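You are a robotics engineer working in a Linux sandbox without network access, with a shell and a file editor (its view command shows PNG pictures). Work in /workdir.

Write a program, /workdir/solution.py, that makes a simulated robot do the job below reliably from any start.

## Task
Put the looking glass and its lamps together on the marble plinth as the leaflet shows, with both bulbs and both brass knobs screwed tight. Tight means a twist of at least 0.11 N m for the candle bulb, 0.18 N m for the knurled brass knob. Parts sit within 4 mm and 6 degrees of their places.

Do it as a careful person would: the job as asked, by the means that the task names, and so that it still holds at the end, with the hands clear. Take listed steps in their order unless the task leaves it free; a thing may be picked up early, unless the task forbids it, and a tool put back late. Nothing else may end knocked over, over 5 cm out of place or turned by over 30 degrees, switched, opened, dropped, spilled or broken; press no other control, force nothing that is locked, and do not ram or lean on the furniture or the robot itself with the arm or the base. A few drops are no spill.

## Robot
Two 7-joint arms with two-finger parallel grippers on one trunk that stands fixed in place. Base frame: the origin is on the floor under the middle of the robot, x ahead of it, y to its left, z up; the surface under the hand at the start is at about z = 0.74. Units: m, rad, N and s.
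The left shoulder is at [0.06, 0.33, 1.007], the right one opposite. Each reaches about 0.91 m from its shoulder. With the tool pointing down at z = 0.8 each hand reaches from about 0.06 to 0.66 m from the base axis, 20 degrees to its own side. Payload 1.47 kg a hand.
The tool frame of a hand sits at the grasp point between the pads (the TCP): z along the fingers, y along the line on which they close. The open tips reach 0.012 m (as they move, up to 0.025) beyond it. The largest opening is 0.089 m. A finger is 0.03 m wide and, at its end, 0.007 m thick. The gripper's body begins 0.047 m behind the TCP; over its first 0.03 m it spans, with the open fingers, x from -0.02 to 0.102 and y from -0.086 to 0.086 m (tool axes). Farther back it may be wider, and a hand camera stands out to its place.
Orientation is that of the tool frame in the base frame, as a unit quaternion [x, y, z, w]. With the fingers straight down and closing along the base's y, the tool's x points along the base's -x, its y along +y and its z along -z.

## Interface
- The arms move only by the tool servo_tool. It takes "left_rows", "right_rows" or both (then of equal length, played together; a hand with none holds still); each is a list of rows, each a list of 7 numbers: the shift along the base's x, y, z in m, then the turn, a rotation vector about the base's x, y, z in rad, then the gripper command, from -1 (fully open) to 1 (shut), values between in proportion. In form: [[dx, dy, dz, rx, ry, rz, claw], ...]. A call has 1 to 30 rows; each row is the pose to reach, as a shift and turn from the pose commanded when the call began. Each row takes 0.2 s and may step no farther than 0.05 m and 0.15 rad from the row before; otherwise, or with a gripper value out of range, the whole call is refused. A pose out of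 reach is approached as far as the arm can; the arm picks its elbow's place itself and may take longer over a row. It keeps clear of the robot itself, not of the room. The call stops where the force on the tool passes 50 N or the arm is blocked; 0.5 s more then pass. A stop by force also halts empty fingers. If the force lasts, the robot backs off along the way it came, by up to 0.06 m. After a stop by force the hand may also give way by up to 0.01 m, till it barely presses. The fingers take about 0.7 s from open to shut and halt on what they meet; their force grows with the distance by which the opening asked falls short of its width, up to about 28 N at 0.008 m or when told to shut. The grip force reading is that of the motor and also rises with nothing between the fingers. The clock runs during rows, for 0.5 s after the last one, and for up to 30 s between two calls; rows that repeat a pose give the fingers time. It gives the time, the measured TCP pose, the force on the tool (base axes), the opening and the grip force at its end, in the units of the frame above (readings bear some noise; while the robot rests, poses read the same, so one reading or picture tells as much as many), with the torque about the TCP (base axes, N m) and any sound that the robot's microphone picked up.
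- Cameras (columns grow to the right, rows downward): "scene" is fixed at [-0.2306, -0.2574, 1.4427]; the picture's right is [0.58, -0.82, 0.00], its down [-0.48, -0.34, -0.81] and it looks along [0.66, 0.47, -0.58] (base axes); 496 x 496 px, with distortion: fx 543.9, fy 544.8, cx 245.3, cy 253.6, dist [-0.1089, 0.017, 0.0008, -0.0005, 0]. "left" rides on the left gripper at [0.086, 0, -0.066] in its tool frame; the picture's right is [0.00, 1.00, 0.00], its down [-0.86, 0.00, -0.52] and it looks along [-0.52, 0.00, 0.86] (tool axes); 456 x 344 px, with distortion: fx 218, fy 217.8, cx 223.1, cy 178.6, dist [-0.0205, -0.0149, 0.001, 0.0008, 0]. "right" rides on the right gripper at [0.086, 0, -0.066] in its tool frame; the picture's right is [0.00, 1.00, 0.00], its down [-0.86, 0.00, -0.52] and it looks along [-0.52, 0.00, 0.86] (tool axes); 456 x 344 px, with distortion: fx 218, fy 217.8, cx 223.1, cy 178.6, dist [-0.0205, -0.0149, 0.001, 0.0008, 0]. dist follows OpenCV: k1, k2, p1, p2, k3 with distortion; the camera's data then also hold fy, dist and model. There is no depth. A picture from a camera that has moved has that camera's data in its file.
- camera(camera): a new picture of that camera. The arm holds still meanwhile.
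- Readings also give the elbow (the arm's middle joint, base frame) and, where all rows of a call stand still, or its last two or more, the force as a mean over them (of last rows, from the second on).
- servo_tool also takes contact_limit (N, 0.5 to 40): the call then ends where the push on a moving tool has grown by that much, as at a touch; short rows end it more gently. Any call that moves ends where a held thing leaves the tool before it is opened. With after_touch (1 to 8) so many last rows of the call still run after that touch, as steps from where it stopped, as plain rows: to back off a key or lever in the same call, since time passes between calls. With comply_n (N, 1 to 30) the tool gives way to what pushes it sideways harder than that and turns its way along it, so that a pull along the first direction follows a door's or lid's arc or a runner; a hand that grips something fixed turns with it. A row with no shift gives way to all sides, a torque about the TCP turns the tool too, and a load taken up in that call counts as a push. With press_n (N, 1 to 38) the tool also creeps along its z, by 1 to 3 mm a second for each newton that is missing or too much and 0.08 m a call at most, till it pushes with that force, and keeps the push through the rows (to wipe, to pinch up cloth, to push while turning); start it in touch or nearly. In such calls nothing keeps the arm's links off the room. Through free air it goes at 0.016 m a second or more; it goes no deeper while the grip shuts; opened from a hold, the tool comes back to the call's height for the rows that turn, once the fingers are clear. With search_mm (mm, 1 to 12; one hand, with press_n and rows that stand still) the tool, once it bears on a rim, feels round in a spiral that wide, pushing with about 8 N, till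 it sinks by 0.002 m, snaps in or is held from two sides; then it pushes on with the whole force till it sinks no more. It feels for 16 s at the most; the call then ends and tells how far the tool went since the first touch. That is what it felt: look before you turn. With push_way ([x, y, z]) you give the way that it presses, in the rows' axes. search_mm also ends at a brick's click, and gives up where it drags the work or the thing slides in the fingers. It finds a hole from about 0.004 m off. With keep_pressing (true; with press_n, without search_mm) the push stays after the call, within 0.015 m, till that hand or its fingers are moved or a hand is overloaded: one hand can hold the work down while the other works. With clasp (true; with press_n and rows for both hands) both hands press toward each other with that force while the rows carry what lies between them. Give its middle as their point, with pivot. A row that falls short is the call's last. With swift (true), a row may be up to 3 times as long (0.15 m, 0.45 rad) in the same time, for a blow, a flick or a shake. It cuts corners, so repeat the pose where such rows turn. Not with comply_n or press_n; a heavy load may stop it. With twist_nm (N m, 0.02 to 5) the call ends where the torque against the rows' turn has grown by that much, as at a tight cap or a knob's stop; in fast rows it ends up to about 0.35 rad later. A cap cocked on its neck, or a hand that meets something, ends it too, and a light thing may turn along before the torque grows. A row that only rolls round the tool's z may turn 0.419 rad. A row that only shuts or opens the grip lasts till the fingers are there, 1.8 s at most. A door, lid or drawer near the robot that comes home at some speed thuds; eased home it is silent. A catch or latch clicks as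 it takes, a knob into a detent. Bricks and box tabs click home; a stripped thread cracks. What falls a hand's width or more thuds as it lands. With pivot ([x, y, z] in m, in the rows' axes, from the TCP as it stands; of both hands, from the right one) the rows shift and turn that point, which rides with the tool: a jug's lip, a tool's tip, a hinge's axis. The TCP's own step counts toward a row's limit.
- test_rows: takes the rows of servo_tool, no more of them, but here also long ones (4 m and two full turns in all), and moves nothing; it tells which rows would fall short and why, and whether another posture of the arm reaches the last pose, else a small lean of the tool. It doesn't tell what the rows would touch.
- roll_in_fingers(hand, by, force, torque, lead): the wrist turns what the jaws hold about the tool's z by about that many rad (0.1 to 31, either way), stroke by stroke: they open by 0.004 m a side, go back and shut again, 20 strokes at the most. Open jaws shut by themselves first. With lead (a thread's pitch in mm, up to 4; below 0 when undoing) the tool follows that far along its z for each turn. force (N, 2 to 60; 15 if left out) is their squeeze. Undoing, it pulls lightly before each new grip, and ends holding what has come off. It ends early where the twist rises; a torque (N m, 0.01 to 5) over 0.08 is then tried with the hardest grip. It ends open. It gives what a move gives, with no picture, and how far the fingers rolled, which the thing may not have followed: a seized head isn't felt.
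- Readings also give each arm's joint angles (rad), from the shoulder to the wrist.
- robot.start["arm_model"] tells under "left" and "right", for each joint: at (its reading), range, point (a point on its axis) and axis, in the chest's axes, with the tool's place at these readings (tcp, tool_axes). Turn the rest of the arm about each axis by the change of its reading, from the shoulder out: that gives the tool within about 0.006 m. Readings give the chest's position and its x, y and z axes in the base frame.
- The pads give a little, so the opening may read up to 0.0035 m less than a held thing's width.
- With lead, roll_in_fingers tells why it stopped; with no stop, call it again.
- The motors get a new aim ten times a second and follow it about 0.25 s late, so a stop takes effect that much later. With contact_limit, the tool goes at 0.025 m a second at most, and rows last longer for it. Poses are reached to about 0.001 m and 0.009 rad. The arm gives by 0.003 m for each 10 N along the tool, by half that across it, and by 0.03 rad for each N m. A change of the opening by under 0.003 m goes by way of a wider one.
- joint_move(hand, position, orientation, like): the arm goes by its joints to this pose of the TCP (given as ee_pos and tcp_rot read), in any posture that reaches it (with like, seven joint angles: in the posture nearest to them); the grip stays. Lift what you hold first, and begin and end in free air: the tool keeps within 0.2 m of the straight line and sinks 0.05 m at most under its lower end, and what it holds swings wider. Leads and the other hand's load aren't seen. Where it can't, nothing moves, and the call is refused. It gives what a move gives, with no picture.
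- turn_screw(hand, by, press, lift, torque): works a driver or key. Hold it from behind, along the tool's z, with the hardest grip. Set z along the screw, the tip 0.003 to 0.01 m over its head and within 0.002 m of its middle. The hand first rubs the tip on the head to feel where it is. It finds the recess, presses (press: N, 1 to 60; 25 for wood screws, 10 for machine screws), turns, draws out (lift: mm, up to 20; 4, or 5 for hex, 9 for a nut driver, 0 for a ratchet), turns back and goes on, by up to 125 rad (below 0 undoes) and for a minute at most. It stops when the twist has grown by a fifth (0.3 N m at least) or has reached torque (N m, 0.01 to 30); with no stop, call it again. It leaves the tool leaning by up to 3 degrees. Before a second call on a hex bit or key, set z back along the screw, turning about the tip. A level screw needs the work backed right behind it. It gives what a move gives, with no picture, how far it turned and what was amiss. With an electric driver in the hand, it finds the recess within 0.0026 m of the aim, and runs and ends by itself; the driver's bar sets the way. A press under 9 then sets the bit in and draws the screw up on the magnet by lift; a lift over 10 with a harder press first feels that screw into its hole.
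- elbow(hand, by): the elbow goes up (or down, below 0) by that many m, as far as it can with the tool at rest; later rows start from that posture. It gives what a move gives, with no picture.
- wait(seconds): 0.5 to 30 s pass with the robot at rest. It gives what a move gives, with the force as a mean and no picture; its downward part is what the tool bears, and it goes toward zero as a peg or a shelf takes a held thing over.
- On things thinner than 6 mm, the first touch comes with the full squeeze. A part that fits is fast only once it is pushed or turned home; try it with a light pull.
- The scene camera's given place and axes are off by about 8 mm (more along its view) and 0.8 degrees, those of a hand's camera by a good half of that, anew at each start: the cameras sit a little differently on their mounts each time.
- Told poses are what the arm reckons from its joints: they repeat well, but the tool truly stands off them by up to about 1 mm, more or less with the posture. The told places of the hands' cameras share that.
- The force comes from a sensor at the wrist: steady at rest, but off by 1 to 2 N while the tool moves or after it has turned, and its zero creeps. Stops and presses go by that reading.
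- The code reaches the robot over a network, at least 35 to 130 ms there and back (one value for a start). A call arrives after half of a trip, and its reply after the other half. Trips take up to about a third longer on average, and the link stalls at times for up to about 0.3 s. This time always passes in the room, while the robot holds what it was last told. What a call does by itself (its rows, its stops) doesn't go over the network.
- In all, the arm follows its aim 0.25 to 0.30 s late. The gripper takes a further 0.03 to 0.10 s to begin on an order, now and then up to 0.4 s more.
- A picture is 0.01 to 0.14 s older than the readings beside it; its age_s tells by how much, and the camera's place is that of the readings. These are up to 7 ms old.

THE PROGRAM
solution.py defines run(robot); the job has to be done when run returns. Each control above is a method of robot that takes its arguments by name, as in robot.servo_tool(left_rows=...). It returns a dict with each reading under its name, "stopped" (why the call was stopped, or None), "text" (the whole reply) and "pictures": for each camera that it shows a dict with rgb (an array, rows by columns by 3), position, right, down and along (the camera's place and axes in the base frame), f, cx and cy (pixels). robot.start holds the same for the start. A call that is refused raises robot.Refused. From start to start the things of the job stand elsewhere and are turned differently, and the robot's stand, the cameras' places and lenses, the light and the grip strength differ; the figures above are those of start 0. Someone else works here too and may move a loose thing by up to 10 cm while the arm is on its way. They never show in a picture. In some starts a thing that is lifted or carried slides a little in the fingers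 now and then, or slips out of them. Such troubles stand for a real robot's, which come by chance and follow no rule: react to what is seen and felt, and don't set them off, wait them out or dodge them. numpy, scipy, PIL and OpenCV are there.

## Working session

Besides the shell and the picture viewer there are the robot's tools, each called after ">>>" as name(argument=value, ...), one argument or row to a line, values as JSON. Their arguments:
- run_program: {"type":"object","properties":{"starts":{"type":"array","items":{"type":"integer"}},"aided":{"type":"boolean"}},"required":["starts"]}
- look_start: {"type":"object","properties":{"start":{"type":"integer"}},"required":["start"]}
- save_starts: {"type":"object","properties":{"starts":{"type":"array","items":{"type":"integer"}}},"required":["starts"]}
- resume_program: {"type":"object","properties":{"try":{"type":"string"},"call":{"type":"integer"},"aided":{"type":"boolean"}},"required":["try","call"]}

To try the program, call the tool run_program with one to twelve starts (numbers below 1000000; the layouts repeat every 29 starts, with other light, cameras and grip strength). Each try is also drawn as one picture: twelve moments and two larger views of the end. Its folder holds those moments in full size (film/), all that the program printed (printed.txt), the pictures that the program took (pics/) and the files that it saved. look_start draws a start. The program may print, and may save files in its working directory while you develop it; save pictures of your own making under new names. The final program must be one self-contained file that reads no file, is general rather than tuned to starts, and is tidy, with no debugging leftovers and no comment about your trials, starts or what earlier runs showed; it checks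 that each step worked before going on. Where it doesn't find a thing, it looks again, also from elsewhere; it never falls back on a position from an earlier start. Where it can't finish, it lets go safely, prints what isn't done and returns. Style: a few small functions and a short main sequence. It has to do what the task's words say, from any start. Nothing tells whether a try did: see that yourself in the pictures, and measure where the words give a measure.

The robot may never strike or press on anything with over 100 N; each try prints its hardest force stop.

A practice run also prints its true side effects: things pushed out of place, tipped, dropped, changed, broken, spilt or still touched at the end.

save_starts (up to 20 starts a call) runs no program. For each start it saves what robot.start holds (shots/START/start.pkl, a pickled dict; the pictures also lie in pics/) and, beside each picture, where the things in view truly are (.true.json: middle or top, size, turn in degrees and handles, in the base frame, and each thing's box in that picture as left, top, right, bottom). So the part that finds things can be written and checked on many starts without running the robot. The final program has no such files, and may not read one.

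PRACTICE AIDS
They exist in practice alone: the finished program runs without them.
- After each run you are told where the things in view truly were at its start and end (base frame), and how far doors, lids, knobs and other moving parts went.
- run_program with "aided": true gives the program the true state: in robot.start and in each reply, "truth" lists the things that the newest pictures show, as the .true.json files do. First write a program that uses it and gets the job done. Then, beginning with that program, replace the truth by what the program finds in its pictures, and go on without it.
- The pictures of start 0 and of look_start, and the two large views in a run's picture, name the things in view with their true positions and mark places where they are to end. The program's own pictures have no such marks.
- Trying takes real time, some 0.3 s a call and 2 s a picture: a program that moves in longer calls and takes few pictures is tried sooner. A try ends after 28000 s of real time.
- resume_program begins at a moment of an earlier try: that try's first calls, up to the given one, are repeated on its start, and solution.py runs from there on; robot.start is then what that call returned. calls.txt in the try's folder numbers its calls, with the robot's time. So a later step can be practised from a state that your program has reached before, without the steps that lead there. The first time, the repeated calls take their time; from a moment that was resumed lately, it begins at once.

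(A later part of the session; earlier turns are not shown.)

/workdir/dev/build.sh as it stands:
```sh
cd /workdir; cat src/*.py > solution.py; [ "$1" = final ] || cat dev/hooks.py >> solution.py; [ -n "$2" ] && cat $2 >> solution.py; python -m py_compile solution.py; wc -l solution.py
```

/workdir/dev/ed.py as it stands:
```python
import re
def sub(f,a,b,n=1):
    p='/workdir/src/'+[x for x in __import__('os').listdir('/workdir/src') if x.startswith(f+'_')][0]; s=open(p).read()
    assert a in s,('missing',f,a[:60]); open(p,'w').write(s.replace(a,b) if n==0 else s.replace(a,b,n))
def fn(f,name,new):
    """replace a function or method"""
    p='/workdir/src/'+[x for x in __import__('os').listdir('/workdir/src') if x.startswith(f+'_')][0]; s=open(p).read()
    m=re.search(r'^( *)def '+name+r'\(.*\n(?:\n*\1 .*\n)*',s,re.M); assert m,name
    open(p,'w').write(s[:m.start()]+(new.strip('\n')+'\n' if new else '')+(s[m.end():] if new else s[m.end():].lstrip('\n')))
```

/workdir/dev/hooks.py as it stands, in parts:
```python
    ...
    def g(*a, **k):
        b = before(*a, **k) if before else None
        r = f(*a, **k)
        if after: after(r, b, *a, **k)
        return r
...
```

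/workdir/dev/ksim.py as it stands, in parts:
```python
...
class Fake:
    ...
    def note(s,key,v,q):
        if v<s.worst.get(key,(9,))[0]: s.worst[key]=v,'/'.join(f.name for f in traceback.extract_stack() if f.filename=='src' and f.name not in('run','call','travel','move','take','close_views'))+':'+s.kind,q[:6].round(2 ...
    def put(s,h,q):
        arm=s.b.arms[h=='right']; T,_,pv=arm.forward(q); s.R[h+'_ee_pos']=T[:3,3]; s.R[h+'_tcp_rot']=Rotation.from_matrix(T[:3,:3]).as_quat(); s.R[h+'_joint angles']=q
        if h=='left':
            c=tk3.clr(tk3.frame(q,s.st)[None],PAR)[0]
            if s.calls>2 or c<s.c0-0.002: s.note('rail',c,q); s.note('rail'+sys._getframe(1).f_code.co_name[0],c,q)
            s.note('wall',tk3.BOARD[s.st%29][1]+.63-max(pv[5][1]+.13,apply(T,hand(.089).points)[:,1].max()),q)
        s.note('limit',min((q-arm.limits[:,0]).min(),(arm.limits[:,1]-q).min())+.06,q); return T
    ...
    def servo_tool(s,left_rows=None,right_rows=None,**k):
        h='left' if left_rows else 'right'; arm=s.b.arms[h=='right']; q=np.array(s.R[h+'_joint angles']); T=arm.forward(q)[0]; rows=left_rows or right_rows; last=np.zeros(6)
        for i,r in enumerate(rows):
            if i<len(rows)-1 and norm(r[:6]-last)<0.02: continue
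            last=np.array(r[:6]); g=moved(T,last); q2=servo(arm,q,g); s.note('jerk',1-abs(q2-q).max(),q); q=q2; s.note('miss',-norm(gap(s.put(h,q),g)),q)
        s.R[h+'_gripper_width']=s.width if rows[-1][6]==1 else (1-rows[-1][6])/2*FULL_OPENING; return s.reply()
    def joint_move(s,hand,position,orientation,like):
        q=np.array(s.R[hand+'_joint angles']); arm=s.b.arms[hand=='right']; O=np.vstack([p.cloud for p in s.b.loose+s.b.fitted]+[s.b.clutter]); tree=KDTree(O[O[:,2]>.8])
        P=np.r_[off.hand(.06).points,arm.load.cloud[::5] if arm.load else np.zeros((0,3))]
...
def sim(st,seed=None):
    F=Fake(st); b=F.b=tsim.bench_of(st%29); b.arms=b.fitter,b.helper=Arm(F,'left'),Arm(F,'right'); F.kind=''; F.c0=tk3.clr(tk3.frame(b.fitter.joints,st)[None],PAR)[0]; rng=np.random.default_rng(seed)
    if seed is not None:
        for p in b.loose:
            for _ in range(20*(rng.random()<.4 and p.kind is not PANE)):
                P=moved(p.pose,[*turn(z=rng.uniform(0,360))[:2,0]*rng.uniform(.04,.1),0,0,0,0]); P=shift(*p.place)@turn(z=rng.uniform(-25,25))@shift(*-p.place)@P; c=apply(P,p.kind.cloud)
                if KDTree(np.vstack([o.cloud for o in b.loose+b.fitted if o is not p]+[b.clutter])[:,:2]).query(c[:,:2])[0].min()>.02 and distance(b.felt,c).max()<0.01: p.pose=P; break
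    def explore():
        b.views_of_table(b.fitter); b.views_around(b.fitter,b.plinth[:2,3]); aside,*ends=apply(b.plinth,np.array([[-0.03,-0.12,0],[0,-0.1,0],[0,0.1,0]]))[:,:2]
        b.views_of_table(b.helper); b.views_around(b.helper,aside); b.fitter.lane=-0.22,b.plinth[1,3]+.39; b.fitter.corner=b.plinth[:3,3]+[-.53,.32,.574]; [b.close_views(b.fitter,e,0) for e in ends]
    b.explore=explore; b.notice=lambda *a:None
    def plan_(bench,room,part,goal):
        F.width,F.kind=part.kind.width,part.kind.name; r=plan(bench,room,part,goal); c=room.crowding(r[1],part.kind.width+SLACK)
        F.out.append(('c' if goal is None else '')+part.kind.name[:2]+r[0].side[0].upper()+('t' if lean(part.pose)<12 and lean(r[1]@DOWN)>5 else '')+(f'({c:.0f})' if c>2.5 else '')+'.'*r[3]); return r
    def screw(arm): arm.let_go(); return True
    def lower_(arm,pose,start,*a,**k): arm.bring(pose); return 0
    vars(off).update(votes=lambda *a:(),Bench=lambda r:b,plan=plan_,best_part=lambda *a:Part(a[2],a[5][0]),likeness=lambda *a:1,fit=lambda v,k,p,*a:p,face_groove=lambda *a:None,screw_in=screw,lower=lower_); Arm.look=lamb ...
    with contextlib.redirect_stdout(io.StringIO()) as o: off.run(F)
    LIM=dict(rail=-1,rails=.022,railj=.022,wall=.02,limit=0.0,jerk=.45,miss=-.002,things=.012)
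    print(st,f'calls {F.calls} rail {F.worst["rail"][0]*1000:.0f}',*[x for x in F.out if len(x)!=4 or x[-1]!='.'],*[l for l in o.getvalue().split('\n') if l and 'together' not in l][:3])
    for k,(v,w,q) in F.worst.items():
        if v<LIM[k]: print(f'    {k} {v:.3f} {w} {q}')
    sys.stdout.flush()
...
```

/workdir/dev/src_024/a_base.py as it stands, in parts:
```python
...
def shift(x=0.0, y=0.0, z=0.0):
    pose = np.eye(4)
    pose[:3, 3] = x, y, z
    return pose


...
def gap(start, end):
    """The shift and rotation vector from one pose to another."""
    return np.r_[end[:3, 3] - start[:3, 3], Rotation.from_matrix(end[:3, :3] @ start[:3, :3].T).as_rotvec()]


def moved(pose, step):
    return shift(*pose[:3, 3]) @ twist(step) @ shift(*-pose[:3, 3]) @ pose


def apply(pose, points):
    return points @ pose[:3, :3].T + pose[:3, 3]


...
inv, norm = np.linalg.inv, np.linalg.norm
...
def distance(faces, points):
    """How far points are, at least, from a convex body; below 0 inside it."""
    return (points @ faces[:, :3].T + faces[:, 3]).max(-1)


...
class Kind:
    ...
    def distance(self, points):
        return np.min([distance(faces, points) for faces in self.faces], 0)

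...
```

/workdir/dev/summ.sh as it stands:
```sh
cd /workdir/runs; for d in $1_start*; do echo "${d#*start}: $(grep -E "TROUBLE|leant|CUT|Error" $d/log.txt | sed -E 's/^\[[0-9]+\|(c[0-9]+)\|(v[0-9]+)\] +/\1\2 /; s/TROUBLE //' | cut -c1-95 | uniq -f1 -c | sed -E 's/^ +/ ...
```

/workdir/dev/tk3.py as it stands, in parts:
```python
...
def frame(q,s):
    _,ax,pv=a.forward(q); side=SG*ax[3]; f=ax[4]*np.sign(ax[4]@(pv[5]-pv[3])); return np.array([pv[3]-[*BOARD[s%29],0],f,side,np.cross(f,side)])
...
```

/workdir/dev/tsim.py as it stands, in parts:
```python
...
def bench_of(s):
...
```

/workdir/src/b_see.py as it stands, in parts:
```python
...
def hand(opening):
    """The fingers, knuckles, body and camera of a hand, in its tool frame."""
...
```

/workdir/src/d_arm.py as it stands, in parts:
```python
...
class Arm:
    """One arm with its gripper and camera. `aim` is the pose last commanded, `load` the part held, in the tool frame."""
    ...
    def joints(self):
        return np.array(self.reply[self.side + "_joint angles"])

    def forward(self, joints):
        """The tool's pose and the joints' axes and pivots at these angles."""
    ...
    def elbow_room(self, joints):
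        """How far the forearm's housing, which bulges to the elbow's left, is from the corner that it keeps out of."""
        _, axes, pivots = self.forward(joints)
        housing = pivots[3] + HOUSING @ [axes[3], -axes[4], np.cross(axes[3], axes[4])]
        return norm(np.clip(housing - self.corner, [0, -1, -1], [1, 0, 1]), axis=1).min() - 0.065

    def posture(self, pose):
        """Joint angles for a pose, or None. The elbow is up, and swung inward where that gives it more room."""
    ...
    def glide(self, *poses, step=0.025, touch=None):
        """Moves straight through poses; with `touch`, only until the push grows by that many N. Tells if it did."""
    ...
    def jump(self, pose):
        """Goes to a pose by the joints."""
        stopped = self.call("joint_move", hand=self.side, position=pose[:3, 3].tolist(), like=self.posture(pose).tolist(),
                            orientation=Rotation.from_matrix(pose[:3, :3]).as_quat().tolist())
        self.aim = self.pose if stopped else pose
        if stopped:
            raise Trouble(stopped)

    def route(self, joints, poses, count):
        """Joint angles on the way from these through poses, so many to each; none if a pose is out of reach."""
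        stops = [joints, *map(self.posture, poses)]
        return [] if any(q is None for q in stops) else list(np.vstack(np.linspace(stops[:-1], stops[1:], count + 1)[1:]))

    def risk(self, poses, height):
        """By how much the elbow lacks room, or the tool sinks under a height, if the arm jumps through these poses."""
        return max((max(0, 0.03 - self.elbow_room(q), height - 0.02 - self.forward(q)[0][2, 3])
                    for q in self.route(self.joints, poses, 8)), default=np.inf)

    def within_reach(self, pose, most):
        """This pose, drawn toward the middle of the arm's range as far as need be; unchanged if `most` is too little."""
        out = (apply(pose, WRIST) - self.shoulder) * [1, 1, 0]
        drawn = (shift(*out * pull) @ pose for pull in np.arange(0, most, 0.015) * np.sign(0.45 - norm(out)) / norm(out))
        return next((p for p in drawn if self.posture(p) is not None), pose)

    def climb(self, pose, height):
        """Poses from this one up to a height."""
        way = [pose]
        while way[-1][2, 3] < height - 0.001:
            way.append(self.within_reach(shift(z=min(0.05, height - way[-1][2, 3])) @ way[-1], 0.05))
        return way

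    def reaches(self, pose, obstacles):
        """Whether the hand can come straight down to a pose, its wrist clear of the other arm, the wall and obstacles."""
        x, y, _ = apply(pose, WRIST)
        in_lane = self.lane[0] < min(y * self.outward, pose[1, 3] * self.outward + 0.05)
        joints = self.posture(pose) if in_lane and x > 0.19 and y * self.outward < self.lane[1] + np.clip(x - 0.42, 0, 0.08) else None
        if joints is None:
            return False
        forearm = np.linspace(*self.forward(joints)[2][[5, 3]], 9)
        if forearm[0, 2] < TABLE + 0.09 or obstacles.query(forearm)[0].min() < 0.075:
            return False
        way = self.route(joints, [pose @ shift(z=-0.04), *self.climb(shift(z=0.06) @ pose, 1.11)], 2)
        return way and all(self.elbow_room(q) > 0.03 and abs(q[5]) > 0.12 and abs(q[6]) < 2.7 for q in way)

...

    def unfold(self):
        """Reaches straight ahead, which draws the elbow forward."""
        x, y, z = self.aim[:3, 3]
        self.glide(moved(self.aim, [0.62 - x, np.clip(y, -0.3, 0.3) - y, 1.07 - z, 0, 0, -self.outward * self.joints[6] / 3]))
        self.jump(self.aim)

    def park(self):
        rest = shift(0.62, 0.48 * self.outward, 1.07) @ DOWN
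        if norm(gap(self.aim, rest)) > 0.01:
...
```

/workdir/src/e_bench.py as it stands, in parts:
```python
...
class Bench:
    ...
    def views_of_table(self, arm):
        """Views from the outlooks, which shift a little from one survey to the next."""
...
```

```bash
cd /workdir/dev && python - <<'E'
from ed import *
sub('d','''        way = self.route(joints, [pose @ shift(z=-0.04), *self.climb(shift(z=0.06) @ pose, 1.11)], 2)
''','''        way = self.route(joints, self.climb(shift(z=0.06) @ pose, 1.11) + self.climb(pose @ shift(z=-0.04), 1.05)[::-1], 2)
''')
sub('d','''        """By how much the elbow lacks room, or the tool sinks under a height, if the arm jumps through these poses."""
        return max((max(0, 0.03 - self.elbow_room(q), height - 0.02 - self.forward(q)[0][2, 3])
''','''        """Grows as the elbow lacks room, or the tool sinks under a height, if the arm jumps through these poses."""
        return max((max(0, 0.03 - self.elbow_room(q), (height - 0.02 - self.forward(q)[0][2, 3]) / 3)
''')
fn('d','unfold','''
    def unfold(self):
        """Reaches straight ahead, which draws the elbow forward, and takes up the usual posture."""
        x, y, z = self.aim[:3, 3]
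        ahead = moved(self.aim, [0.62 - x, np.clip(y, -0.3, 0.3) - y, 1.07 - z, 0, 0, -self.outward * self.joints[6] / 3])
        self.glide(self.within_reach(ahead, 0.1))
        self.jump(self.aim)
''')
s=open('ksim.py').read()
s=s.replace("s.note('miss',-norm(gap(s.put(h,q),g)),q)\n","""s.note('miss',-norm(gap(s.put(h,q),g)),q)
            if sys._getframe(3).f_code.co_name in('travel','approach') and 'contact_limit' not in k:
                O=np.vstack([p.cloud for p in s.b.loose+s.b.fitted]); O=apply(inv(g),O[O[:,2]>g[2,3]-.1]); s.note('graze',off.hand(round(arm.opening,3)).distance(O[norm(O,axis=1)<.3]).min(initial=1),q)
""").replace("things=.012)","things=.012,graze=.005)")
open('ksim.py','w').write(s)
E
cat > t9.py <<'E'
import ksim,tk3,tsim
from off import *
for st in sorted(int(x.split('/')[-1]) for x in glob.glob('/workdir/shots/*')):
    F=ksim.Fake(st); b=F.b=tsim.bench_of(st%29); b.arms=b.fitter,b.helper=Arm(F,'left'),Arm(F,'right'); F.kind=''; F.c0=tk3.clr(tk3.frame(b.fitter.joints,st)[None],ksim.PAR)[0]
    try:
        for a in b.arms: a.unfold()
        b.views_of_table(b.fitter)
        print(st,round(F.c0*1000),round(F.worst['rail'][0]*1000),end='; ')
    except Exception as e: print(st,repr(e))
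E
export OMP_NUM_THREADS=1; python t9.py; echo; (timeout 520 python ksim.py "[3,0,6,18,9,5,27,2,4,7,8]" > /tmp/k1.txt 2>&1 & timeout 520 python ksim.py "[11,12,14,15,16,17,19,20,22,23,24,26,28]" 100 > /tmp/k2.txt 2>&1; wait); cut -c1-150 /tmp/k1.txt; echo; cut -c1-150 /tmp/k2.txt
```

```text
0 AttributeError("'Fake' object has no attribute 'camera'")
1 AttributeError("'Fake' object has no attribute 'camera'")
2 AttributeError("'Fake' object has no attribute 'camera'")
3 AttributeError("'Fake' object has no attribute 'camera'")
4 AttributeError("'Fake' object has no attribute 'camera'")
5 AttributeError("'Fake' object has no attribute 'camera'")
6 AttributeError("'Fake' object has no attribute 'camera'")
7 AttributeError("'Fake' object has no attribute 'camera'")
8 AttributeError("'Fake' object has no attribute 'camera'")
9 AttributeError("'Fake' object has no attribute 'camera'")
10 AttributeError("'Fake' object has no attribute 'camera'")
11 AttributeError("'Fake' object has no attribute 'camera'")
12 AttributeError("'Fake' object has no attribute 'camera'")
13 AttributeError("'Fake' object has no attribute 'camera'")
14 AttributeError("'Fake' object has no attribute 'camera'")
15 AttributeError("'Fake' object has no attribute 'camera'")
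16 AttributeError("'Fake' object has no attribute 'camera'")
17 AttributeError("'Fake' object has no attribute 'camera'")
18 AttributeError("'Fake' object has no attribute 'camera'")
19 AttributeError("'Fake' object has no attribute 'camera'")
20 AttributeError("'Fake' object has no attribute 'camera'")
21 AttributeError("'Fake' object has no attribute 'camera'")
22 AttributeError("'Fake' object has no attribute 'camera'")
23 AttributeError("'Fake' object has no attribute 'camera'")
24 AttributeError("'Fake' object has no attribute 'camera'")
25 AttributeError("'Fake' object has no attribute 'camera'")
26 AttributeError("'Fake' object has no attribute 'camera'")
27 AttributeError("'Fake' object has no attribute 'camera'")
28 AttributeError("'Fake' object has no attribute 'camera'")
29 AttributeError("'Fake' object has no attribute 'camera'")
30 AttributeError("'Fake' object has no attribute 'camera'")
31 AttributeError("'Fake' object has no attribute 'camera'")
32 AttributeError("'Fake' object has no attribute 'camera'")
33 AttributeError("'Fake' object has no attribute 'camera'")
34 AttributeError("'Fake' object has no attribute 'camera'")
35 AttributeError("'Fake' object has no attribute 'camera'")
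36 AttributeError("'Fake' object has no attribute 'camera'")
37 AttributeError("'Fake' object has no attribute 'camera'")
38 AttributeError("'Fake' object has no attribute 'camera'")
39 AttributeError("'Fake' object has no attribute 'camera'")

3 calls 436 rail 34 buR buL shR shR poL poL
0 calls 334 rail 74 poL poL
6 calls 468 rail 89 buR(3) shL poL poL raR knL(5) knL knLt
18 calls 375 rail 49 poL poL knLt knR
9 calls 380 rail 57 shL poL poL raRt
5 calls 400 rail 40 buR poL poL raL knR knL(4).
27 calls 410 rail 36 shR poL poL raR knRt
2 calls 433 rail 21 buR shR shR poL poL knLt
    railj 0.021 locate/scan/views_around/jump:pane [-0.05 -0.36  0.33  2.16  0.23  1.26]
4 calls 365 rail 27 poL poL knR

11 calls 377 rail 38 shR poL poL raL
12 calls 384 rail 30 buL(5). buR poL poL knR
14 calls 380 rail 35 shR poL poL knR
15 calls 401 rail 36 buR poL poL knRt knR
16 calls 384 rail 36 shRt poL poL knR
17 calls 376 rail 61 buR buR poL poL
19 calls 379 rail 46 cknL poL poL knLt
20 calls 386 rail 34 buRt shR poL poL
22 calls 383 rail 32 shR poL poL knR
23 calls 383 rail 57 poL poL raR knRt
```

```bash
cd /workdir/dev && sed -i 's/^for st in sorted/Arm.look=lambda s:None\nfor st in sorted/' t9.py && OMP_NUM_THREADS=1 python t9.py | cut -c1-900; cd ..; sh dev/build.sh; cp -r src dev/src_025
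```

```text
0 146 180; 1 47 70; 2 67 54; 3 10 68; 4 65 70; 5 47 95; 6 105 160; 7 163 77; 8 55 70; 9 67 180; 10 113 93; 11 60 114; 12 57 70; 13 17 79; 14 98 70; 15 44 114; 16 73 51; 17 62 133; 18 63 137; 19 103 136; 20 79 52; 21 74 71; 22 24 52; 23 93 118; 24 54 70; 25 36 52; 26 172 116; 27 109 93; 28 49 113; 29 118 111; 30 126 52; 31 61 70; 32 13 68; 33 54 70; 34 43 111; 35 170 167; 36 95 94; 37 84 70; 38 104 160; 39 110 78; 
1192 solution.py
```

>>> run_program(
  starts=[60,62,65,66,69,70,72,73,74,75,77,78],
  aided=true,
)

```text
start 60: the program ran to its end; ended at 1866 s after 817 calls; force stops 0; side effects: none; picture: runs/025_start60/film.png
truly, at the start (base frame, m): frosted lamp shade middle [0.596, -0.119, 0.805], turned 92.0 degrees; grooved post middle [0.425, 0.468, 0.758], turned -90.0 degrees; frosted lamp shade middle [0.466, -0.231, 0.805], turned 48.0 degrees; grooved post middle [0.425, 0.398, 0.758], turned -90.0 degrees; two-sided mirror pane middle [0.585, 0.403, 0.823], turned -90.0 degrees; top rail middle [0.319, 0.164, 0.756], turned 84.0 degrees; candle bulb middle [0.622, -0.22, 0.786], turned -73.0 degrees; knurled brass knob middle [0.478, -0.09, 0.762], turned -22.0 degrees; candle bulb middle [0.298, -0.209, 0.794], turned -125.0 degrees; knurled brass knob middle [0.394, 0.116, 0.762], turned 72.0 degrees; marble plinth middle [0.515, 0.118, 0.778], turned -90.0 degrees; green felt board middle [0.455, 0.118, 0.756], turned -90.0 degrees; looking glass leaflet middle [0.779, 0.179, 0.873], turned -99.0 degrees
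truly, at the end (base frame, m): frosted lamp shade middle [0.516, -0.016, 0.838], turned -57.0 degrees; grooved post middle [0.515, 0.192, 0.856], turned -93.0 degrees; frosted lamp shade middle [0.514, 0.252, 0.838], turned 108.0 degrees; grooved post middle [0.515, 0.045, 0.856], turned 88.0 degrees; two-sided mirror pane middle [0.515, 0.118, 0.853], turned 90.0 degrees; top rail middle [0.515, 0.118, 0.938], turned 91.0 degrees; candle bulb middle [0.515, -0.016, 0.837], turned 10.0 degrees; knurled brass knob middle [0.515, 0.192, 0.96], turned 77.0 degrees; candle bulb middle [0.515, 0.252, 0.837], turned 60.0 degrees; knurled brass knob middle [0.516, 0.045, 0.96], turned -31.0 degrees; pink t-shirt middle [0.734, -0.406, 0.781], its own corners (two of the hem, then the upper outer ends) [[0.815, -0.409, 0.745], [0.729, -0.429, 0.746], [0.714, -0.324, 0.755], [0.792, -0.465, 0.75]], the middle of its top edge [0.639, -0.352, 0.745], 16% lying open; small washing tub middle [0.74, -0.402, 0.785], turned 90.0 degrees; looking glass leaflet middle [0.779, 0.179, 0.873], turned -99.0 degrees
truly, parts that move: pedal bin lid turns from 0 (shut) to 94 (open) degrees: -0 at the start, -0 to -0 on the way, -0 at the end

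start 62: the program ran to its end; ended at 1564 s after 662 calls; force stops 0; side effects: none; picture: runs/025_start62/film.png
truly, at the start (base frame, m): frosted lamp shade middle [0.297, -0.116, 0.805], turned -145.0 degrees; grooved post middle [0.425, 0.468, 0.758], turned -90.0 degrees; frosted lamp shade middle [0.425, -0.051, 0.805], turned -173.0 degrees; grooved post middle [0.425, 0.398, 0.758], turned -90.0 degrees; two-sided mirror pane middle [0.585, 0.403, 0.823], turned -90.0 degrees; top rail middle [0.351, 0.132, 0.756], turned -140.0 degrees; candle bulb middle [0.402, -0.189, 0.794], turned -127.0 degrees; knurled brass knob middle [0.368, 0.262, 0.762], turned -167.0 degrees; candle bulb middle [0.462, -0.154, 0.794], turned 70.0 degrees; knurled brass knob middle [0.419, -0.259, 0.762], turned -144.0 degrees; marble plinth middle [0.515, 0.118, 0.778], turned -90.0 degrees; green felt board middle [0.455, 0.118, 0.756], turned -90.0 degrees; pink t-shirt middle [0.734, -0.406, 0.781], its own corners (two of the hem, then the upper outer ends) [[0.815, -0.409, 0.745], [0.729, -0.429, 0.746], [0.714, -0.324, 0.755], [0.792, -0.465, 0.75]], the middle of its top edge [0.639, -0.352, 0.745], 16% lying open; small washing tub middle [0.74, -0.402, 0.785], turned 90.0 degrees; looking glass leaflet middle [0.778, 0.147, 0.873], turned -81.0 degrees
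truly, at the end (base frame, m): frosted lamp shade middle [0.515, 0.252, 0.838], turned -70.0 degrees; grooved post middle [0.515, 0.193, 0.856], turned -93.0 degrees; frosted lamp shade middle [0.516, -0.015, 0.838], turned -83.0 degrees; grooved post middle [0.515, 0.044, 0.856], turned 88.0 degrees; two-sided mirror pane middle [0.515, 0.119, 0.853], turned 91.0 degrees; top rail middle [0.514, 0.117, 0.938], turned -90.0 degrees; candle bulb middle [0.515, 0.253, 0.837], turned -104.0 degrees; knurled brass knob middle [0.515, 0.044, 0.96], turned 86.0 degrees; candle bulb middle [0.515, -0.015, 0.837], turned 18.0 degrees; knurled brass knob middle [0.515, 0.193, 0.96], turned -30.0 degrees; pink t-shirt middle [0.734, -0.406, 0.781], its own corners (two of the hem, then the upper outer ends) [[0.815, -0.409, 0.745], [0.729, -0.429, 0.746], [0.714, -0.324, 0.755], [0.792, -0.465, 0.75]], the middle of its top edge [0.639, -0.352, 0.745], 16% lying open; small washing tub middle [0.74, -0.402, 0.785], turned 90.0 degrees; looking glass leaflet middle [0.778, 0.147, 0.873], turned -81.0 degrees
truly, parts that move: pedal bin lid turns from 0 (shut) to 94 (open) degrees: -0 at the start, -0 to -0 on the way, -0 at the end

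start 65: the program ran to its end; ended at 1959 s after 866 calls; force stops 0; side effects: none; picture: runs/025_start65/film.png
truly, at the start (base frame, m): frosted lamp shade middle [0.545, -0.103, 0.805], turned -136.0 degrees; grooved post middle [0.375, 0.468, 0.758], turned -90.0 degrees; frosted lamp shade middle [0.408, -0.235, 0.805], turned 23.0 degrees; grooved post middle [0.375, 0.398, 0.758], turned -90.0 degrees; two-sided mirror pane middle [0.535, 0.403, 0.823], turned -90.0 degrees; top rail middle [0.298, 0.248, 0.756], turned -99.0 degrees; candle bulb middle [0.221, 0.12, 0.786], turned 129.0 degrees; knurled brass knob middle [0.389, 0.249, 0.762], turned 121.0 degrees; candle bulb middle [0.315, -0.235, 0.794], turned 14.0 degrees; knurled brass knob middle [0.382, -0.332, 0.754], turned -121.0 degrees; marble plinth middle [0.465, 0.118, 0.778], turned -90.0 degrees; green felt board middle [0.405, 0.118, 0.756], turned -90.0 degrees; looking glass leaflet middle [0.742, 0.102, 0.873], turned -101.0 degrees; pink t-shirt middle [0.684, -0.406, 0.781], its own corners (two of the hem, then the upper outer ends) [[0.765, -0.409, 0.745], [0.679, -0.429, 0.746], [0.664, -0.324, 0.755], [0.742, -0.465, 0.75]], the middle of its top edge [0.589, -0.352, 0.745], 16% lying open; small washing tub middle [0.69, -0.402, 0.785], turned 90.0 degrees
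truly, at the end (base frame, m): frosted lamp shade middle [0.465, -0.016, 0.838], turned 44.0 degrees; grooved post middle [0.464, 0.192, 0.856], turned -93.0 degrees; frosted lamp shade middle [0.465, 0.252, 0.838], turned 84.0 degrees; grooved post middle [0.465, 0.045, 0.856], turned 89.0 degrees; two-sided mirror pane middle [0.465, 0.118, 0.853], turned -90.0 degrees; top rail middle [0.464, 0.119, 0.938], turned 91.0 degrees; candle bulb middle [0.464, 0.253, 0.837], turned -179.0 degrees; knurled brass knob middle [0.465, 0.045, 0.96], turned -92.0 degrees; candle bulb middle [0.465, -0.015, 0.837], turned -128.0 degrees; knurled brass knob middle [0.464, 0.192, 0.96], turned 162.0 degrees; pink t-shirt middle [0.684, -0.406, 0.781], its own corners (two of the hem, then the upper outer ends) [[0.765, -0.409, 0.745], [0.679, -0.429, 0.746], [0.664, -0.324, 0.755], [0.742, -0.465, 0.75]], the middle of its top edge [0.589, -0.352, 0.745], 16% lying open; small washing tub middle [0.69, -0.402, 0.785], turned 90.0 degrees
truly, parts that move: pedal bin lid turns from 0 (shut) to 94 (open) degrees: -0 at the start, -0 to -0 on the way, -0 at the end

start 66: the program ran to its end; ended at 2197 s after 1038 calls; force stops 0; side effects: none; picture: runs/025_start66/film.png
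truly, at the start (base frame, m): frosted lamp shade middle [0.433, -0.184, 0.805], turned -13.0 degrees; grooved post middle [0.425, 0.468, 0.758], turned -90.0 degrees; frosted lamp shade middle [0.58, -0.173, 0.805], turned 135.0 degrees; grooved post middle [0.425, 0.398, 0.758], turned -90.0 degrees; two-sided mirror pane middle [0.585, 0.403, 0.823], turned -90.0 degrees; top rail middle [0.414, 0.21, 0.756], turned -92.0 degrees; candle bulb middle [0.403, -0.279, 0.786], turned 70.0 degrees; knurled brass knob middle [0.398, 0.0, 0.762], turned -152.0 degrees; candle bulb middle [0.309, -0.164, 0.794], turned -141.0 degrees; knurled brass knob middle [0.352, 0.059, 0.762], turned 170.0 degrees; green felt board middle [0.455, 0.118, 0.756], turned -90.0 degrees; marble plinth middle [0.515, 0.118, 0.778], turned -90.0 degrees
truly, at the end (base frame, m): frosted lamp shade middle [0.516, 0.252, 0.838], turned 65.0 degrees; grooved post middle [0.515, 0.191, 0.856], turned -93.0 degrees; frosted lamp shade middle [0.515, -0.016, 0.838], turned -49.0 degrees; grooved post middle [0.515, 0.044, 0.856], turned 88.0 degrees; two-sided mirror pane middle [0.515, 0.118, 0.853], turned 90.0 degrees; top rail middle [0.514, 0.117, 0.938], turned 90.0 degrees; candle bulb middle [0.515, 0.252, 0.837], turned 35.0 degrees; knurled brass knob middle [0.515, 0.044, 0.96], turned 102.0 degrees; candle bulb middle [0.514, -0.016, 0.837], turned 51.0 degrees; knurled brass knob middle [0.515, 0.191, 0.96], turned -116.0 degrees; pink t-shirt middle [0.734, -0.406, 0.781], its own corners (two of the hem, then the upper outer ends) [[0.815, -0.409, 0.745], [0.729, -0.429, 0.746], [0.714, -0.324, 0.755], [0.792, -0.465, 0.75]], the middle of its top edge [0.639, -0.352, 0.745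], 16% lying open; small washing tub middle [0.74, -0.402, 0.785], turned 90.0 degrees; looking glass leaflet middle [0.773, 0.219, 0.873], turned -84.0 degrees
truly, parts that move: pedal bin lid turns from 0 (shut) to 94 (open) degrees: -0 at the start, -0 to -0 on the way, -0 at the end

start 69: the program ran to its end; ended at 1569 s after 689 calls; force stops 0; side effects: none; picture: runs/025_start69/film.png
truly, at the start (base frame, m): frosted lamp shade middle [0.448, -0.089, 0.805], turned -76.0 degrees; grooved post middle [0.425, 0.518, 0.758], turned -90.0 degrees; frosted lamp shade middle [0.646, -0.116, 0.797], turned 99.0 degrees; grooved post middle [0.425, 0.448, 0.758], turned -90.0 degrees; two-sided mirror pane middle [0.585, 0.453, 0.823], turned -90.0 degrees; top rail middle [0.333, 0.276, 0.756], turned -117.0 degrees; candle bulb middle [0.275, -0.017, 0.786], turned -28.0 degrees; knurled brass knob middle [0.273, 0.047, 0.754], turned 93.0 degrees; candle bulb middle [0.497, -0.219, 0.794], turned 36.0 degrees; knurled brass knob middle [0.345, 0.118, 0.762], turned 27.0 degrees; green felt board middle [0.455, 0.168, 0.756], turned -90.0 degrees; marble plinth middle [0.515, 0.168, 0.778], turned -90.0 degrees; pink t-shirt middle [0.734, -0.356, 0.781], its own corners (two of the hem, then the upper outer ends) [[0.815, -0.359, 0.745], [0.729, -0.379, 0.746], [0.714, -0.274, 0.755], [0.792, -0.415, 0.75]], the middle of its top edge [0.639, -0.302, 0.745], 16% lying open; small washing tub middle [0.74, -0.352, 0.785], turned 90.0 degrees
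truly, at the end (base frame, m): frosted lamp shade middle [0.515, 0.035, 0.838], turned -121.0 degrees; frosted lamp shade middle [0.515, 0.302, 0.838], turned -70.0 degrees; top rail middle [0.514, 0.168, 0.938], turned -90.0 degrees; candle bulb middle [0.515, 0.035, 0.837], turned -51.0 degrees; knurled brass knob middle [0.514, 0.243, 0.96], turned 67.0 degrees; candle bulb middle [0.514, 0.303, 0.837], turned 132.0 degrees; knurled brass knob middle [0.515, 0.095, 0.96], turned 157.0 degrees; pink t-shirt middle [0.734, -0.356, 0.781], its own corners (two of the hem, then the upper outer ends) [[0.815, -0.359, 0.745], [0.729, -0.379, 0.746], [0.714, -0.274, 0.755], [0.792, -0.415, 0.75]], the middle of its top edge [0.639, -0.302, 0.745], 16% lying open; small washing tub middle [0.74, -0.352, 0.785], turned 90.0 degrees; looking glass leaflet middle [0.785, 0.156, 0.873], turned -102.0 degrees; marble plinth middle [0.515, 0.169, 0.778], turned -90.0 degrees

start 70: the program ran to its end; ended at 1747 s after 737 calls; force stops 0; side effects: none; picture: runs/025_start70/film.png
truly, at the start (base frame, m): frosted lamp shade middle [0.601, -0.109, 0.805], turned -176.0 degrees; grooved post middle [0.425, 0.468, 0.758], turned -90.0 degrees; frosted lamp shade middle [0.516, -0.195, 0.805], turned -72.0 degrees; grooved post middle [0.425, 0.398, 0.758], turned -90.0 degrees; two-sided mirror pane middle [0.585, 0.403, 0.823], turned -90.0 degrees; top rail middle [0.34, 0.152, 0.756], turned -8.0 degrees; candle bulb middle [0.371, -0.249, 0.794], turned -142.0 degrees; knurled brass knob middle [0.321, -0.005, 0.762], turned -43.0 degrees; candle bulb middle [0.445, -0.119, 0.794], turned 35.0 degrees; knurled brass knob middle [0.431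, -0.328, 0.754], turned 62.0 degrees; marble plinth middle [0.515, 0.118, 0.778], turned -90.0 degrees; green felt board middle [0.455, 0.118, 0.756], turned -90.0 degrees; looking glass leaflet middle [0.766, 0.072, 0.873], turned -87.0 degrees
truly, at the end (base frame, m): frosted lamp shade middle [0.515, -0.015, 0.838], turned -40.0 degrees; grooved post middle [0.515, 0.193, 0.856], turned -93.0 degrees; frosted lamp shade middle [0.515, 0.251, 0.838], turned 93.0 degrees; grooved post middle [0.515, 0.045, 0.856], turned 89.0 degrees; two-sided mirror pane middle [0.515, 0.119, 0.853], turned 90.0 degrees; top rail middle [0.514, 0.117, 0.938], turned -89.0 degrees; candle bulb middle [0.515, 0.253, 0.837], turned -163.0 degrees; knurled brass knob middle [0.515, 0.045, 0.96], turned 62.0 degrees; candle bulb middle [0.515, -0.015, 0.837], turned -138.0 degrees; knurled brass knob middle [0.515, 0.193, 0.96], turned 177.0 degrees; pink t-shirt middle [0.734, -0.406, 0.781], its own corners (two of the hem, then the upper outer ends) [[0.815, -0.409, 0.745], [0.729, -0.429, 0.746], [0.714, -0.324, 0.755], [0.792, -0.465, 0.75]], the middle of its top edge [0.639, -0.352, 0.745], 16% lying open; small washing tub middle [0.74, -0.402, 0.785], turned 90.0 degrees
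truly, parts that move: pedal bin lid turns from 0 (shut) to 94 (open) degrees: -0 at the start, -0 to -0 on the way, -0 at the end

start 72: the program ran to its end; ended at 1996 s after 925 calls; force stops 0; side effects: none; picture: runs/025_start72/film.png
truly, at the start (base frame, m): frosted lamp shade middle [0.475, -0.275, 0.797], turned 176.0 degrees; grooved post middle [0.475, 0.518, 0.758], turned -90.0 degrees; frosted lamp shade middle [0.368, -0.093, 0.805], turned 174.0 degrees; grooved post middle [0.475, 0.448, 0.758], turned -90.0 degrees; two-sided mirror pane middle [0.635, 0.453, 0.823], turned -90.0 degrees; top rail middle [0.43, 0.294, 0.756], turned -109.0 degrees; candle bulb middle [0.467, 0.011, 0.794], turned 85.0 degrees; knurled brass knob middle [0.359, -0.269, 0.754], turned -34.0 degrees; candle bulb middle [0.337, -0.012, 0.786], turned -84.0 degrees; knurled brass knob middle [0.392, -0.004, 0.762], turned -112.0 degrees; green felt board middle [0.505, 0.168, 0.756], turned -90.0 degrees; marble plinth middle [0.565, 0.168, 0.778], turned -90.0 degrees
truly, at the end (base frame, m): frosted lamp shade middle [0.564, 0.302, 0.838], turned -161.0 degrees; grooved post middle [0.565, 0.242, 0.856], turned -93.0 degrees; frosted lamp shade middle [0.565, 0.034, 0.838], turned 144.0 degrees; grooved post middle [0.565, 0.094, 0.856], turned 88.0 degrees; two-sided mirror pane middle [0.565, 0.169, 0.853], turned 90.0 degrees; top rail middle [0.564, 0.168, 0.938], turned 90.0 degrees; candle bulb middle [0.565, 0.034, 0.837], turned -77.0 degrees; knurled brass knob middle [0.565, 0.242, 0.96], turned -99.0 degrees; candle bulb middle [0.565, 0.302, 0.837], turned -167.0 degrees; knurled brass knob middle [0.565, 0.095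, 0.96], turned 63.0 degrees; pink t-shirt middle [0.784, -0.356, 0.781], its own corners (two of the hem, then the upper outer ends) [[0.865, -0.359, 0.745], [0.779, -0.379, 0.746], [0.764, -0.274, 0.755], [0.842, -0.415, 0.75]], the middle of its top edge [0.689, -0.302, 0.745], 16% lying open; small washing tub middle [0.79, -0.352, 0.785], turned 90.0 degrees; marble plinth middle [0.565, 0.168, 0.778], turned -90.0 degrees
truly, parts that move: pedal bin lid turns from 0 (shut) to 94 (open) degrees: -0 at the start, -0 to -0 on the way, -0 at the end

start 73: the program ran to its end; ended at 1802 s after 801 calls; force stops 0; side effects: none; picture: runs/025_start73/film.png
truly, at the start (base frame, m): frosted lamp shade middle [0.478, -0.082, 0.805], turned -175.0 degrees; grooved post middle [0.425, 0.518, 0.758], turned -90.0 degrees; frosted lamp shade middle [0.321, -0.127, 0.805], turned 39.0 degrees; grooved post middle [0.425, 0.448, 0.758], turned -90.0 degrees; two-sided mirror pane middle [0.585, 0.453, 0.823], turned -90.0 degrees; top rail middle [0.341, -0.015, 0.756], turned 5.0 degrees; candle bulb middle [0.302, 0.091, 0.794], turned -162.0 degrees; knurled brass knob middle [0.435, 0.176, 0.762], turned 12.0 degrees; candle bulb middle [0.563, -0.236, 0.786], turned -166.0 degrees; knurled brass knob middle [0.36, -0.232, 0.754], turned -112.0 degrees; marble plinth middle [0.515, 0.168, 0.778], turned -90.0 degrees; green felt board middle [0.455, 0.168, 0.756], turned -90.0 degrees; pink t-shirt middle [0.734, -0.356, 0.781], its own corners (two of the hem, then the upper outer ends) [[0.815, -0.359, 0.745], [0.729, -0.379, 0.746], [0.714, -0.274, 0.755], [0.792, -0.415, 0.75]], the middle of its top edge [0.639, -0.302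, 0.745], 16% lying open; looking glass leaflet middle [0.753, 0.152, 0.873], turned -87.0 degrees; small washing tub middle [0.74, -0.352, 0.785], turned 90.0 degrees
truly, at the end (base frame, m): frosted lamp shade middle [0.515, 0.034, 0.838], turned 94.0 degrees; grooved post middle [0.515, 0.242, 0.856], turned -93.0 degrees; frosted lamp shade middle [0.515, 0.303, 0.838], turned -28.0 degrees; grooved post middle [0.515, 0.094, 0.856], turned 87.0 degrees; two-sided mirror pane middle [0.515, 0.168, 0.853], turned -90.0 degrees; top rail middle [0.514, 0.168, 0.938], turned -90.0 degrees; candle bulb middle [0.515, 0.034, 0.837], turned 162.0 degrees; knurled brass knob middle [0.515, 0.094, 0.96], turned -17.0 degrees; candle bulb middle [0.515, 0.302, 0.837], turned 126.0 degrees; knurled brass knob middle [0.515, 0.243, 0.96], turned 15.0 degrees; pink t-shirt middle [0.734, -0.356, 0.781], its own corners (two of the hem, then the upper outer ends) [[0.815, -0.359, 0.745], [0.729, -0.379, 0.746], [0.714, -0.274, 0.755], [0.792, -0.415, 0.75]], the middle of its top edge [0.639, -0.302, 0.745], 16% lying open; small washing tub middle [0.74, -0.352, 0.785], turned 90.0 degrees; looking glass leaflet middle [0.753, 0.152, 0.873], turned -87.0 degrees; marble plinth middle [0.515, 0.168, 0.778], turned -90.0 degrees
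truly, parts that move: pedal bin lid turns from 0 (shut) to 94 (open) degrees: -0 at the start, -0 to -0 on the way, -0 at the end

start 74: the program ran to its end; ended at 1734 s after 743 calls; force stops 0; side effects: none; picture: runs/025_start74/film.png
truly, at the start (base frame, m): frosted lamp shade middle [0.443, -0.118, 0.805], turned 73.0 degrees; grooved post middle [0.425, 0.468, 0.758], turned -90.0 degrees; frosted lamp shade middle [0.369, -0.321, 0.797], turned 157.0 degrees; grooved post middle [0.425, 0.398, 0.758], turned -90.0 degrees; two-sided mirror pane middle [0.585, 0.403, 0.823], turned -90.0 degrees; top rail middle [0.307, 0.132, 0.756], turned -70.0 degrees; candle bulb middle [0.406, 0.125, 0.794], turned 40.0 degrees; knurled brass knob middle [0.515, -0.261, 0.762], turned -14.0 degrees; candle bulb middle [0.326, -0.036, 0.794], turned 38.0 degrees; knurled brass knob middle [0.419, 0.013, 0.762], turned -37.0 degrees; marble plinth middle [0.515, 0.118, 0.778], turned -90.0 degrees; green felt board middle [0.455, 0.118, 0.756], turned -90.0 degrees; looking glass leaflet middle [0.752, 0.219, 0.873], turned -86.0 degrees
truly, at the end (base frame, m): frosted lamp shade middle [0.515, -0.016, 0.838], turned -92.0 degrees; grooved post middle [0.515, 0.192, 0.856], turned -93.0 degrees; frosted lamp shade middle [0.515, 0.252, 0.838], turned -98.0 degrees; grooved post middle [0.515, 0.045, 0.856], turned 88.0 degrees; two-sided mirror pane middle [0.515, 0.118, 0.853], turned 90.0 degrees; top rail middle [0.515, 0.118, 0.938], turned 90.0 degrees; candle bulb middle [0.515, -0.015, 0.837], turned -147.0 degrees; knurled brass knob middle [0.516, 0.192, 0.961], turned -30.0 degrees; candle bulb middle [0.515,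 0.253, 0.837], turned -136.0 degrees; knurled brass knob middle [0.516, 0.045, 0.96], turned -110.0 degrees; pink t-shirt middle [0.734, -0.406, 0.781], its own corners (two of the hem, then the upper outer ends) [[0.815, -0.409, 0.745], [0.729, -0.429, 0.746], [0.714, -0.324, 0.755], [0.792, -0.465, 0.75]], the middle of its top edge [0.639, -0.352, 0.745], 16% lying open; small washing tub middle [0.74, -0.402, 0.785], turned 90.0 degrees; looking glass leaflet middle [0.752, 0.219, 0.873], turned -86.0 degrees
truly, parts that move: pedal bin lid turns from 0 (shut) to 94 (open) degrees: -0 at the start, -0 to -0 on the way, -0 at the end

start 75: the program ran to its end; ended at 1582 s after 689 calls; force stops 0; side effects: none; picture: runs/025_start75/film.png
truly, at the start (base frame, m): frosted lamp shade middle [0.456, 0.263, 0.805], turned 35.0 degrees; grooved post middle [0.475, 0.568, 0.758], turned -90.0 degrees; frosted lamp shade middle [0.641, -0.153, 0.805], turned -16.0 degrees; grooved post middle [0.475, 0.498, 0.758], turned -90.0 degrees; two-sided mirror pane middle [0.635, 0.503, 0.823], turned -90.0 degrees; top rail middle [0.416, 0.07, 0.756], turned -37.0 degrees; candle bulb middle [0.674, -0.04, 0.786], turned 40.0 degrees; knurled brass knob middle [0.367, 0.356, 0.762], turned 52.0 degrees; candle bulb middle [0.522, -0.202, 0.786], turned 113.0 degrees; knurled brass knob middle [0.35, -0.12, 0.762], turned -62.0 degrees; green felt board middle [0.505, 0.218, 0.756], turned -90.0 degrees; marble plinth middle [0.565, 0.218, 0.778], turned -90.0 degrees; pink t-shirt middle [0.784, -0.306, 0.781], its own corners (two of the hem, then the upper outer ends) [[0.865, -0.309, 0.745], [0.779, -0.329, 0.746], [0.763,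 -0.224, 0.755], [0.842, -0.365, 0.75]], the middle of its top edge [0.689, -0.252, 0.745], 16% lying open; small washing tub middle [0.79, -0.302, 0.785], turned 90.0 degrees
truly, at the end (base frame, m): frosted lamp shade middle [0.565, 0.084, 0.838], turned -130.0 degrees; grooved post middle [0.565, 0.292, 0.856], turned -93.0 degrees; frosted lamp shade middle [0.565, 0.352, 0.838], turned 119.0 degrees; grooved post middle [0.565, 0.145, 0.856], turned 88.0 degrees; two-sided mirror pane middle [0.565, 0.219, 0.853], turned 90.0 degrees; top rail middle [0.565, 0.218, 0.938], turned -89.0 degrees; candle bulb middle [0.565, 0.085, 0.837], turned 61.0 degrees; knurled brass knob middle [0.565, 0.145, 0.96], turned -114.0 degrees; candle bulb middle [0.565, 0.353, 0.837], turned -118.0 degrees; knurled brass knob middle [0.565, 0.292, 0.96], turned -23.0 degrees; pink t-shirt middle [0.784, -0.306, 0.781], its own corners (two of the hem, then the upper outer ends) [[0.865, -0.309, 0.745], [0.779, -0.329, 0.746], [0.763, -0.224, 0.755], [0.842, -0.365, 0.75]], the middle of its top edge [0.689, -0.252, 0.745], 16% lying open; looking glass leaflet middle [0.803, 0.255, 0.873], turned -96.0 degrees; small washing tub middle [0.79, -0.302, 0.785], turned 90.0 degrees; marble plinth middle [0.565, 0.219, 0.778], turned -90.0 degrees; green felt board middle [0.505, 0.218, 0.756], turned -90.0 degrees
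truly, parts that move: pedal bin lid turns from 0 (shut) to 94 (open) degrees: -0 at the start, -0 to -0 on the way, -0 at the end

start 77: the program ran to its end; ended at 1553 s after 652 calls; force stops 0; side effects: none; picture: runs/025_start77/film.png
truly, at the start (base frame, m): frosted lamp shade middle [0.252, -0.198, 0.805], turned 61.0 degrees; grooved post middle [0.375, 0.518, 0.758], turned -90.0 degrees; frosted lamp shade middle [0.414, -0.08, 0.805], turned 154.0 degrees; grooved post middle [0.375, 0.448, 0.758], turned -90.0 degrees; two-sided mirror pane middle [0.535, 0.453, 0.823], turned -90.0 degrees; top rail middle [0.317, 0.14, 0.756], turned 108.0 degrees; candle bulb middle [0.531, -0.181, 0.794], turned -116.0 degrees; knurled brass knob middle [0.374, 0.396, 0.762], turned 107.0 degrees; candle bulb middle [0.265, -0.076, 0.794], turned 130.0 degrees; knurled brass knob middle [0.381, 0.275, 0.762], turned -33.0 degrees; marble plinth middle [0.465, 0.168, 0.778], turned -90.0 degrees; green felt board middle [0.405, 0.168, 0.756], turned -90.0 degrees; looking glass leaflet middle [0.724, 0.238, 0.873], turned -87.0 degrees; pink t-shirt middle [0.684, -0.356, 0.781], its own corners (two of the hem, then the upper outer ends) [[0.765, -0.36, 0.745], [0.679, -0.379, 0.746], [0.663, -0.274, 0.755], [0.742, -0.415, 0.75]], the middle of its top edge [0.589, -0.303, 0.745], 16% lying open; small washing tub middle [0.69, -0.352, 0.785], turned 90.0 degrees
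truly, at the end (base frame, m): frosted lamp shade middle [0.466, 0.302, 0.838], turned 166.0 degrees; grooved post middle [0.465, 0.242, 0.856], turned -93.0 degrees; frosted lamp shade middle [0.465, 0.034, 0.838], turned 124.0 degrees; grooved post middle [0.465, 0.094, 0.856], turned 88.0 degrees; two-sided mirror pane middle [0.465, 0.168, 0.853], turned 90.0 degrees; top rail middle [0.465, 0.168, 0.938], turned -89.0 degrees; candle bulb middle [0.464, 0.034, 0.837], turned -138.0 degrees; knurled brass knob middle [0.465, 0.242, 0.96], turned -131.0 degrees; candle bulb middle [0.465, 0.302, 0.837], turned -44.0 degrees; knurled brass knob middle [0.465, 0.095, 0.96], turned 175.0 degrees; pink t-shirt middle [0.684, -0.356, 0.781], its own corners (two of the hem, then the upper outer ends) [[0.765, -0.36, 0.745], [0.679, -0.379, 0.746], [0.663, -0.274, 0.755], [0.742, -0.415, 0.75]], the middle of its top edge [0.589, -0.303, 0.745], 16% lying open; small washing tub middle [0.69, -0.352, 0.785], turned 90.0 degrees; looking glass leaflet middle [0.724, 0.238, 0.873], turned -87.0 degrees
truly, parts that move: pedal bin lid turns from 0 (shut) to 94 (open) degrees: -0 at the start, -0 to -0 on the way, -0 at the end

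start 78: the program ran to its end; ended at 1649 s after 715 calls; force stops 0; side effects: none; picture: runs/025_start78/film.png
truly, at the start (base frame, m): frosted lamp shade middle [0.418, 0.018, 0.805], turned 76.0 degrees; grooved post middle [0.425, 0.468, 0.758], turned -90.0 degrees; frosted lamp shade middle [0.571, -0.249, 0.805], turned -36.0 degrees; grooved post middle [0.425, 0.398, 0.758], turned -90.0 degrees; two-sided mirror pane middle [0.585, 0.403, 0.823], turned -90.0 degrees; top rail middle [0.352, 0.264, 0.756], turned 50.0 degrees; candle bulb middle [0.277, -0.114, 0.786], turned 13.0 degrees; knurled brass knob middle [0.324, 0.1, 0.762], turned -117.0 degrees; candle bulb middle [0.392, -0.24, 0.794], turned -55.0 degrees; knurled brass knob middle [0.296, 0.016, 0.762], turned -53.0 degrees; marble plinth middle [0.515, 0.118, 0.778], turned -90.0 degrees; green felt board middle [0.455, 0.118, 0.756], turned -90.0 degrees
truly, at the end (base frame, m): frosted lamp shade middle [0.516, -0.016, 0.838], turned -58.0 degrees; grooved post middle [0.515, 0.192, 0.856], turned -93.0 degrees; frosted lamp shade middle [0.516, 0.253, 0.838], turned 54.0 degrees; grooved post middle [0.515, 0.045, 0.856], turned 89.0 degrees; two-sided mirror pane middle [0.515, 0.118, 0.853], turned -90.0 degrees; top rail middle [0.515, 0.119, 0.938], turned 90.0 degrees; candle bulb middle [0.515, 0.252, 0.837], turned 156.0 degrees; knurled brass knob middle [0.516, 0.045, 0.96], turned 156.0 degrees; candle bulb middle [0.515, -0.016, 0.837], turned 178.0 degrees; knurled brass knob middle [0.516, 0.192, 0.96], turned -71.0 degrees; pink t-shirt middle [0.734, -0.406, 0.781], its own corners (two of the hem, then the upper outer ends) [[0.815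, -0.409, 0.745], [0.729, -0.429, 0.746], [0.714, -0.324, 0.755], [0.792, -0.465, 0.75]], the middle of its top edge [0.639, -0.352, 0.745], 16% lying open; small washing tub middle [0.74, -0.402, 0.785], turned 90.0 degrees
truly, parts that move: pedal bin lid turns from 0 (shut) to 94 (open) degrees: -0 at the start, -0 to -0 on the way, -0 at the end
```

```bash
cd /workdir; sh dev/summ.sh 025 | cut -c1-330; grep -h "screw ->" runs/025_*/log.txt | awk '{print $4,$6}' | sort | uniq -c | sort -k3n | awk '{printf "%s:%s(%s) ",$2,$3,$1}'; grep -h END runs/025_*/log.txt | tr '\n' ' '
```

```text
60: 1 c736v143 the knob is not where it was seen; 0
62:  1
65: 1 c552v109 the post is not where it was seen; 1
66: 2 c419v62 the shade does not go into its place; 1
69:  1
70: 1 c324v72 the post is not where it was seen; 1
72: 2 c347v64 the shade does not go into its place; 1
73: 1 c318v71 the post is not where it was seen;1 c697v141 the knob slipped out of the fingers;1 c698v141 stopped in row 2 (right hand): the held thing left the tool; the commanded pose is now; 1
74: 1 c321v72 the post is not where it was seen; 1
75:  1
77:  1
78: 1 c477v97 the post is not where it was seen; 1
True:-9.3(1) True:-8.4(1) True:-8.3(1) True:-8.2(1) True:-8.1(1) True:-7.8(1) True:-7.6(2) True:-7.5(3) True:-7.4(2) True:-7.3(2) True:-7.2(1) True:-7.1(2) True:-7.0(2) True:-6.8(1) True:-6.7(2) True:-6.6(3) True:-6.5(1) True:-6.2(1) False:-6.1(1) True:-6.1(5) True:-5.9(1) True:-5.8(2) True:-5.7(1) True:-5.4(2) True:-5.2(1) True:-5.0(1) True:-4.8(1) True:-4.7(1) True:-4.6(1) True:-4.4(1) True:-4.3(2) [1866|c817|v157] END real 2693 cpu 172 [1564|c662|v130] END real 2431 cpu 138 [1959|c866|v165] END real 2841 cpu 159 [2197|c1038|v166] END real 3294 cpu 189 [1569|c689|v136] END real 2410 cpu 122 [1746|c737|v146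] END real 2575 cpu 180 [1996|c925|v160] END real 3086 cpu 173 [1802|c801|v160] END real 2604 cpu 192 [1734|c743|v146] END real 2612 cpu 179 [1582|c689|v136] END real 2412 cpu 126 [1553|c652|v130] END real 2330 cpu 121 [1649|c715|v141] END real 2414 cpu 146 
```

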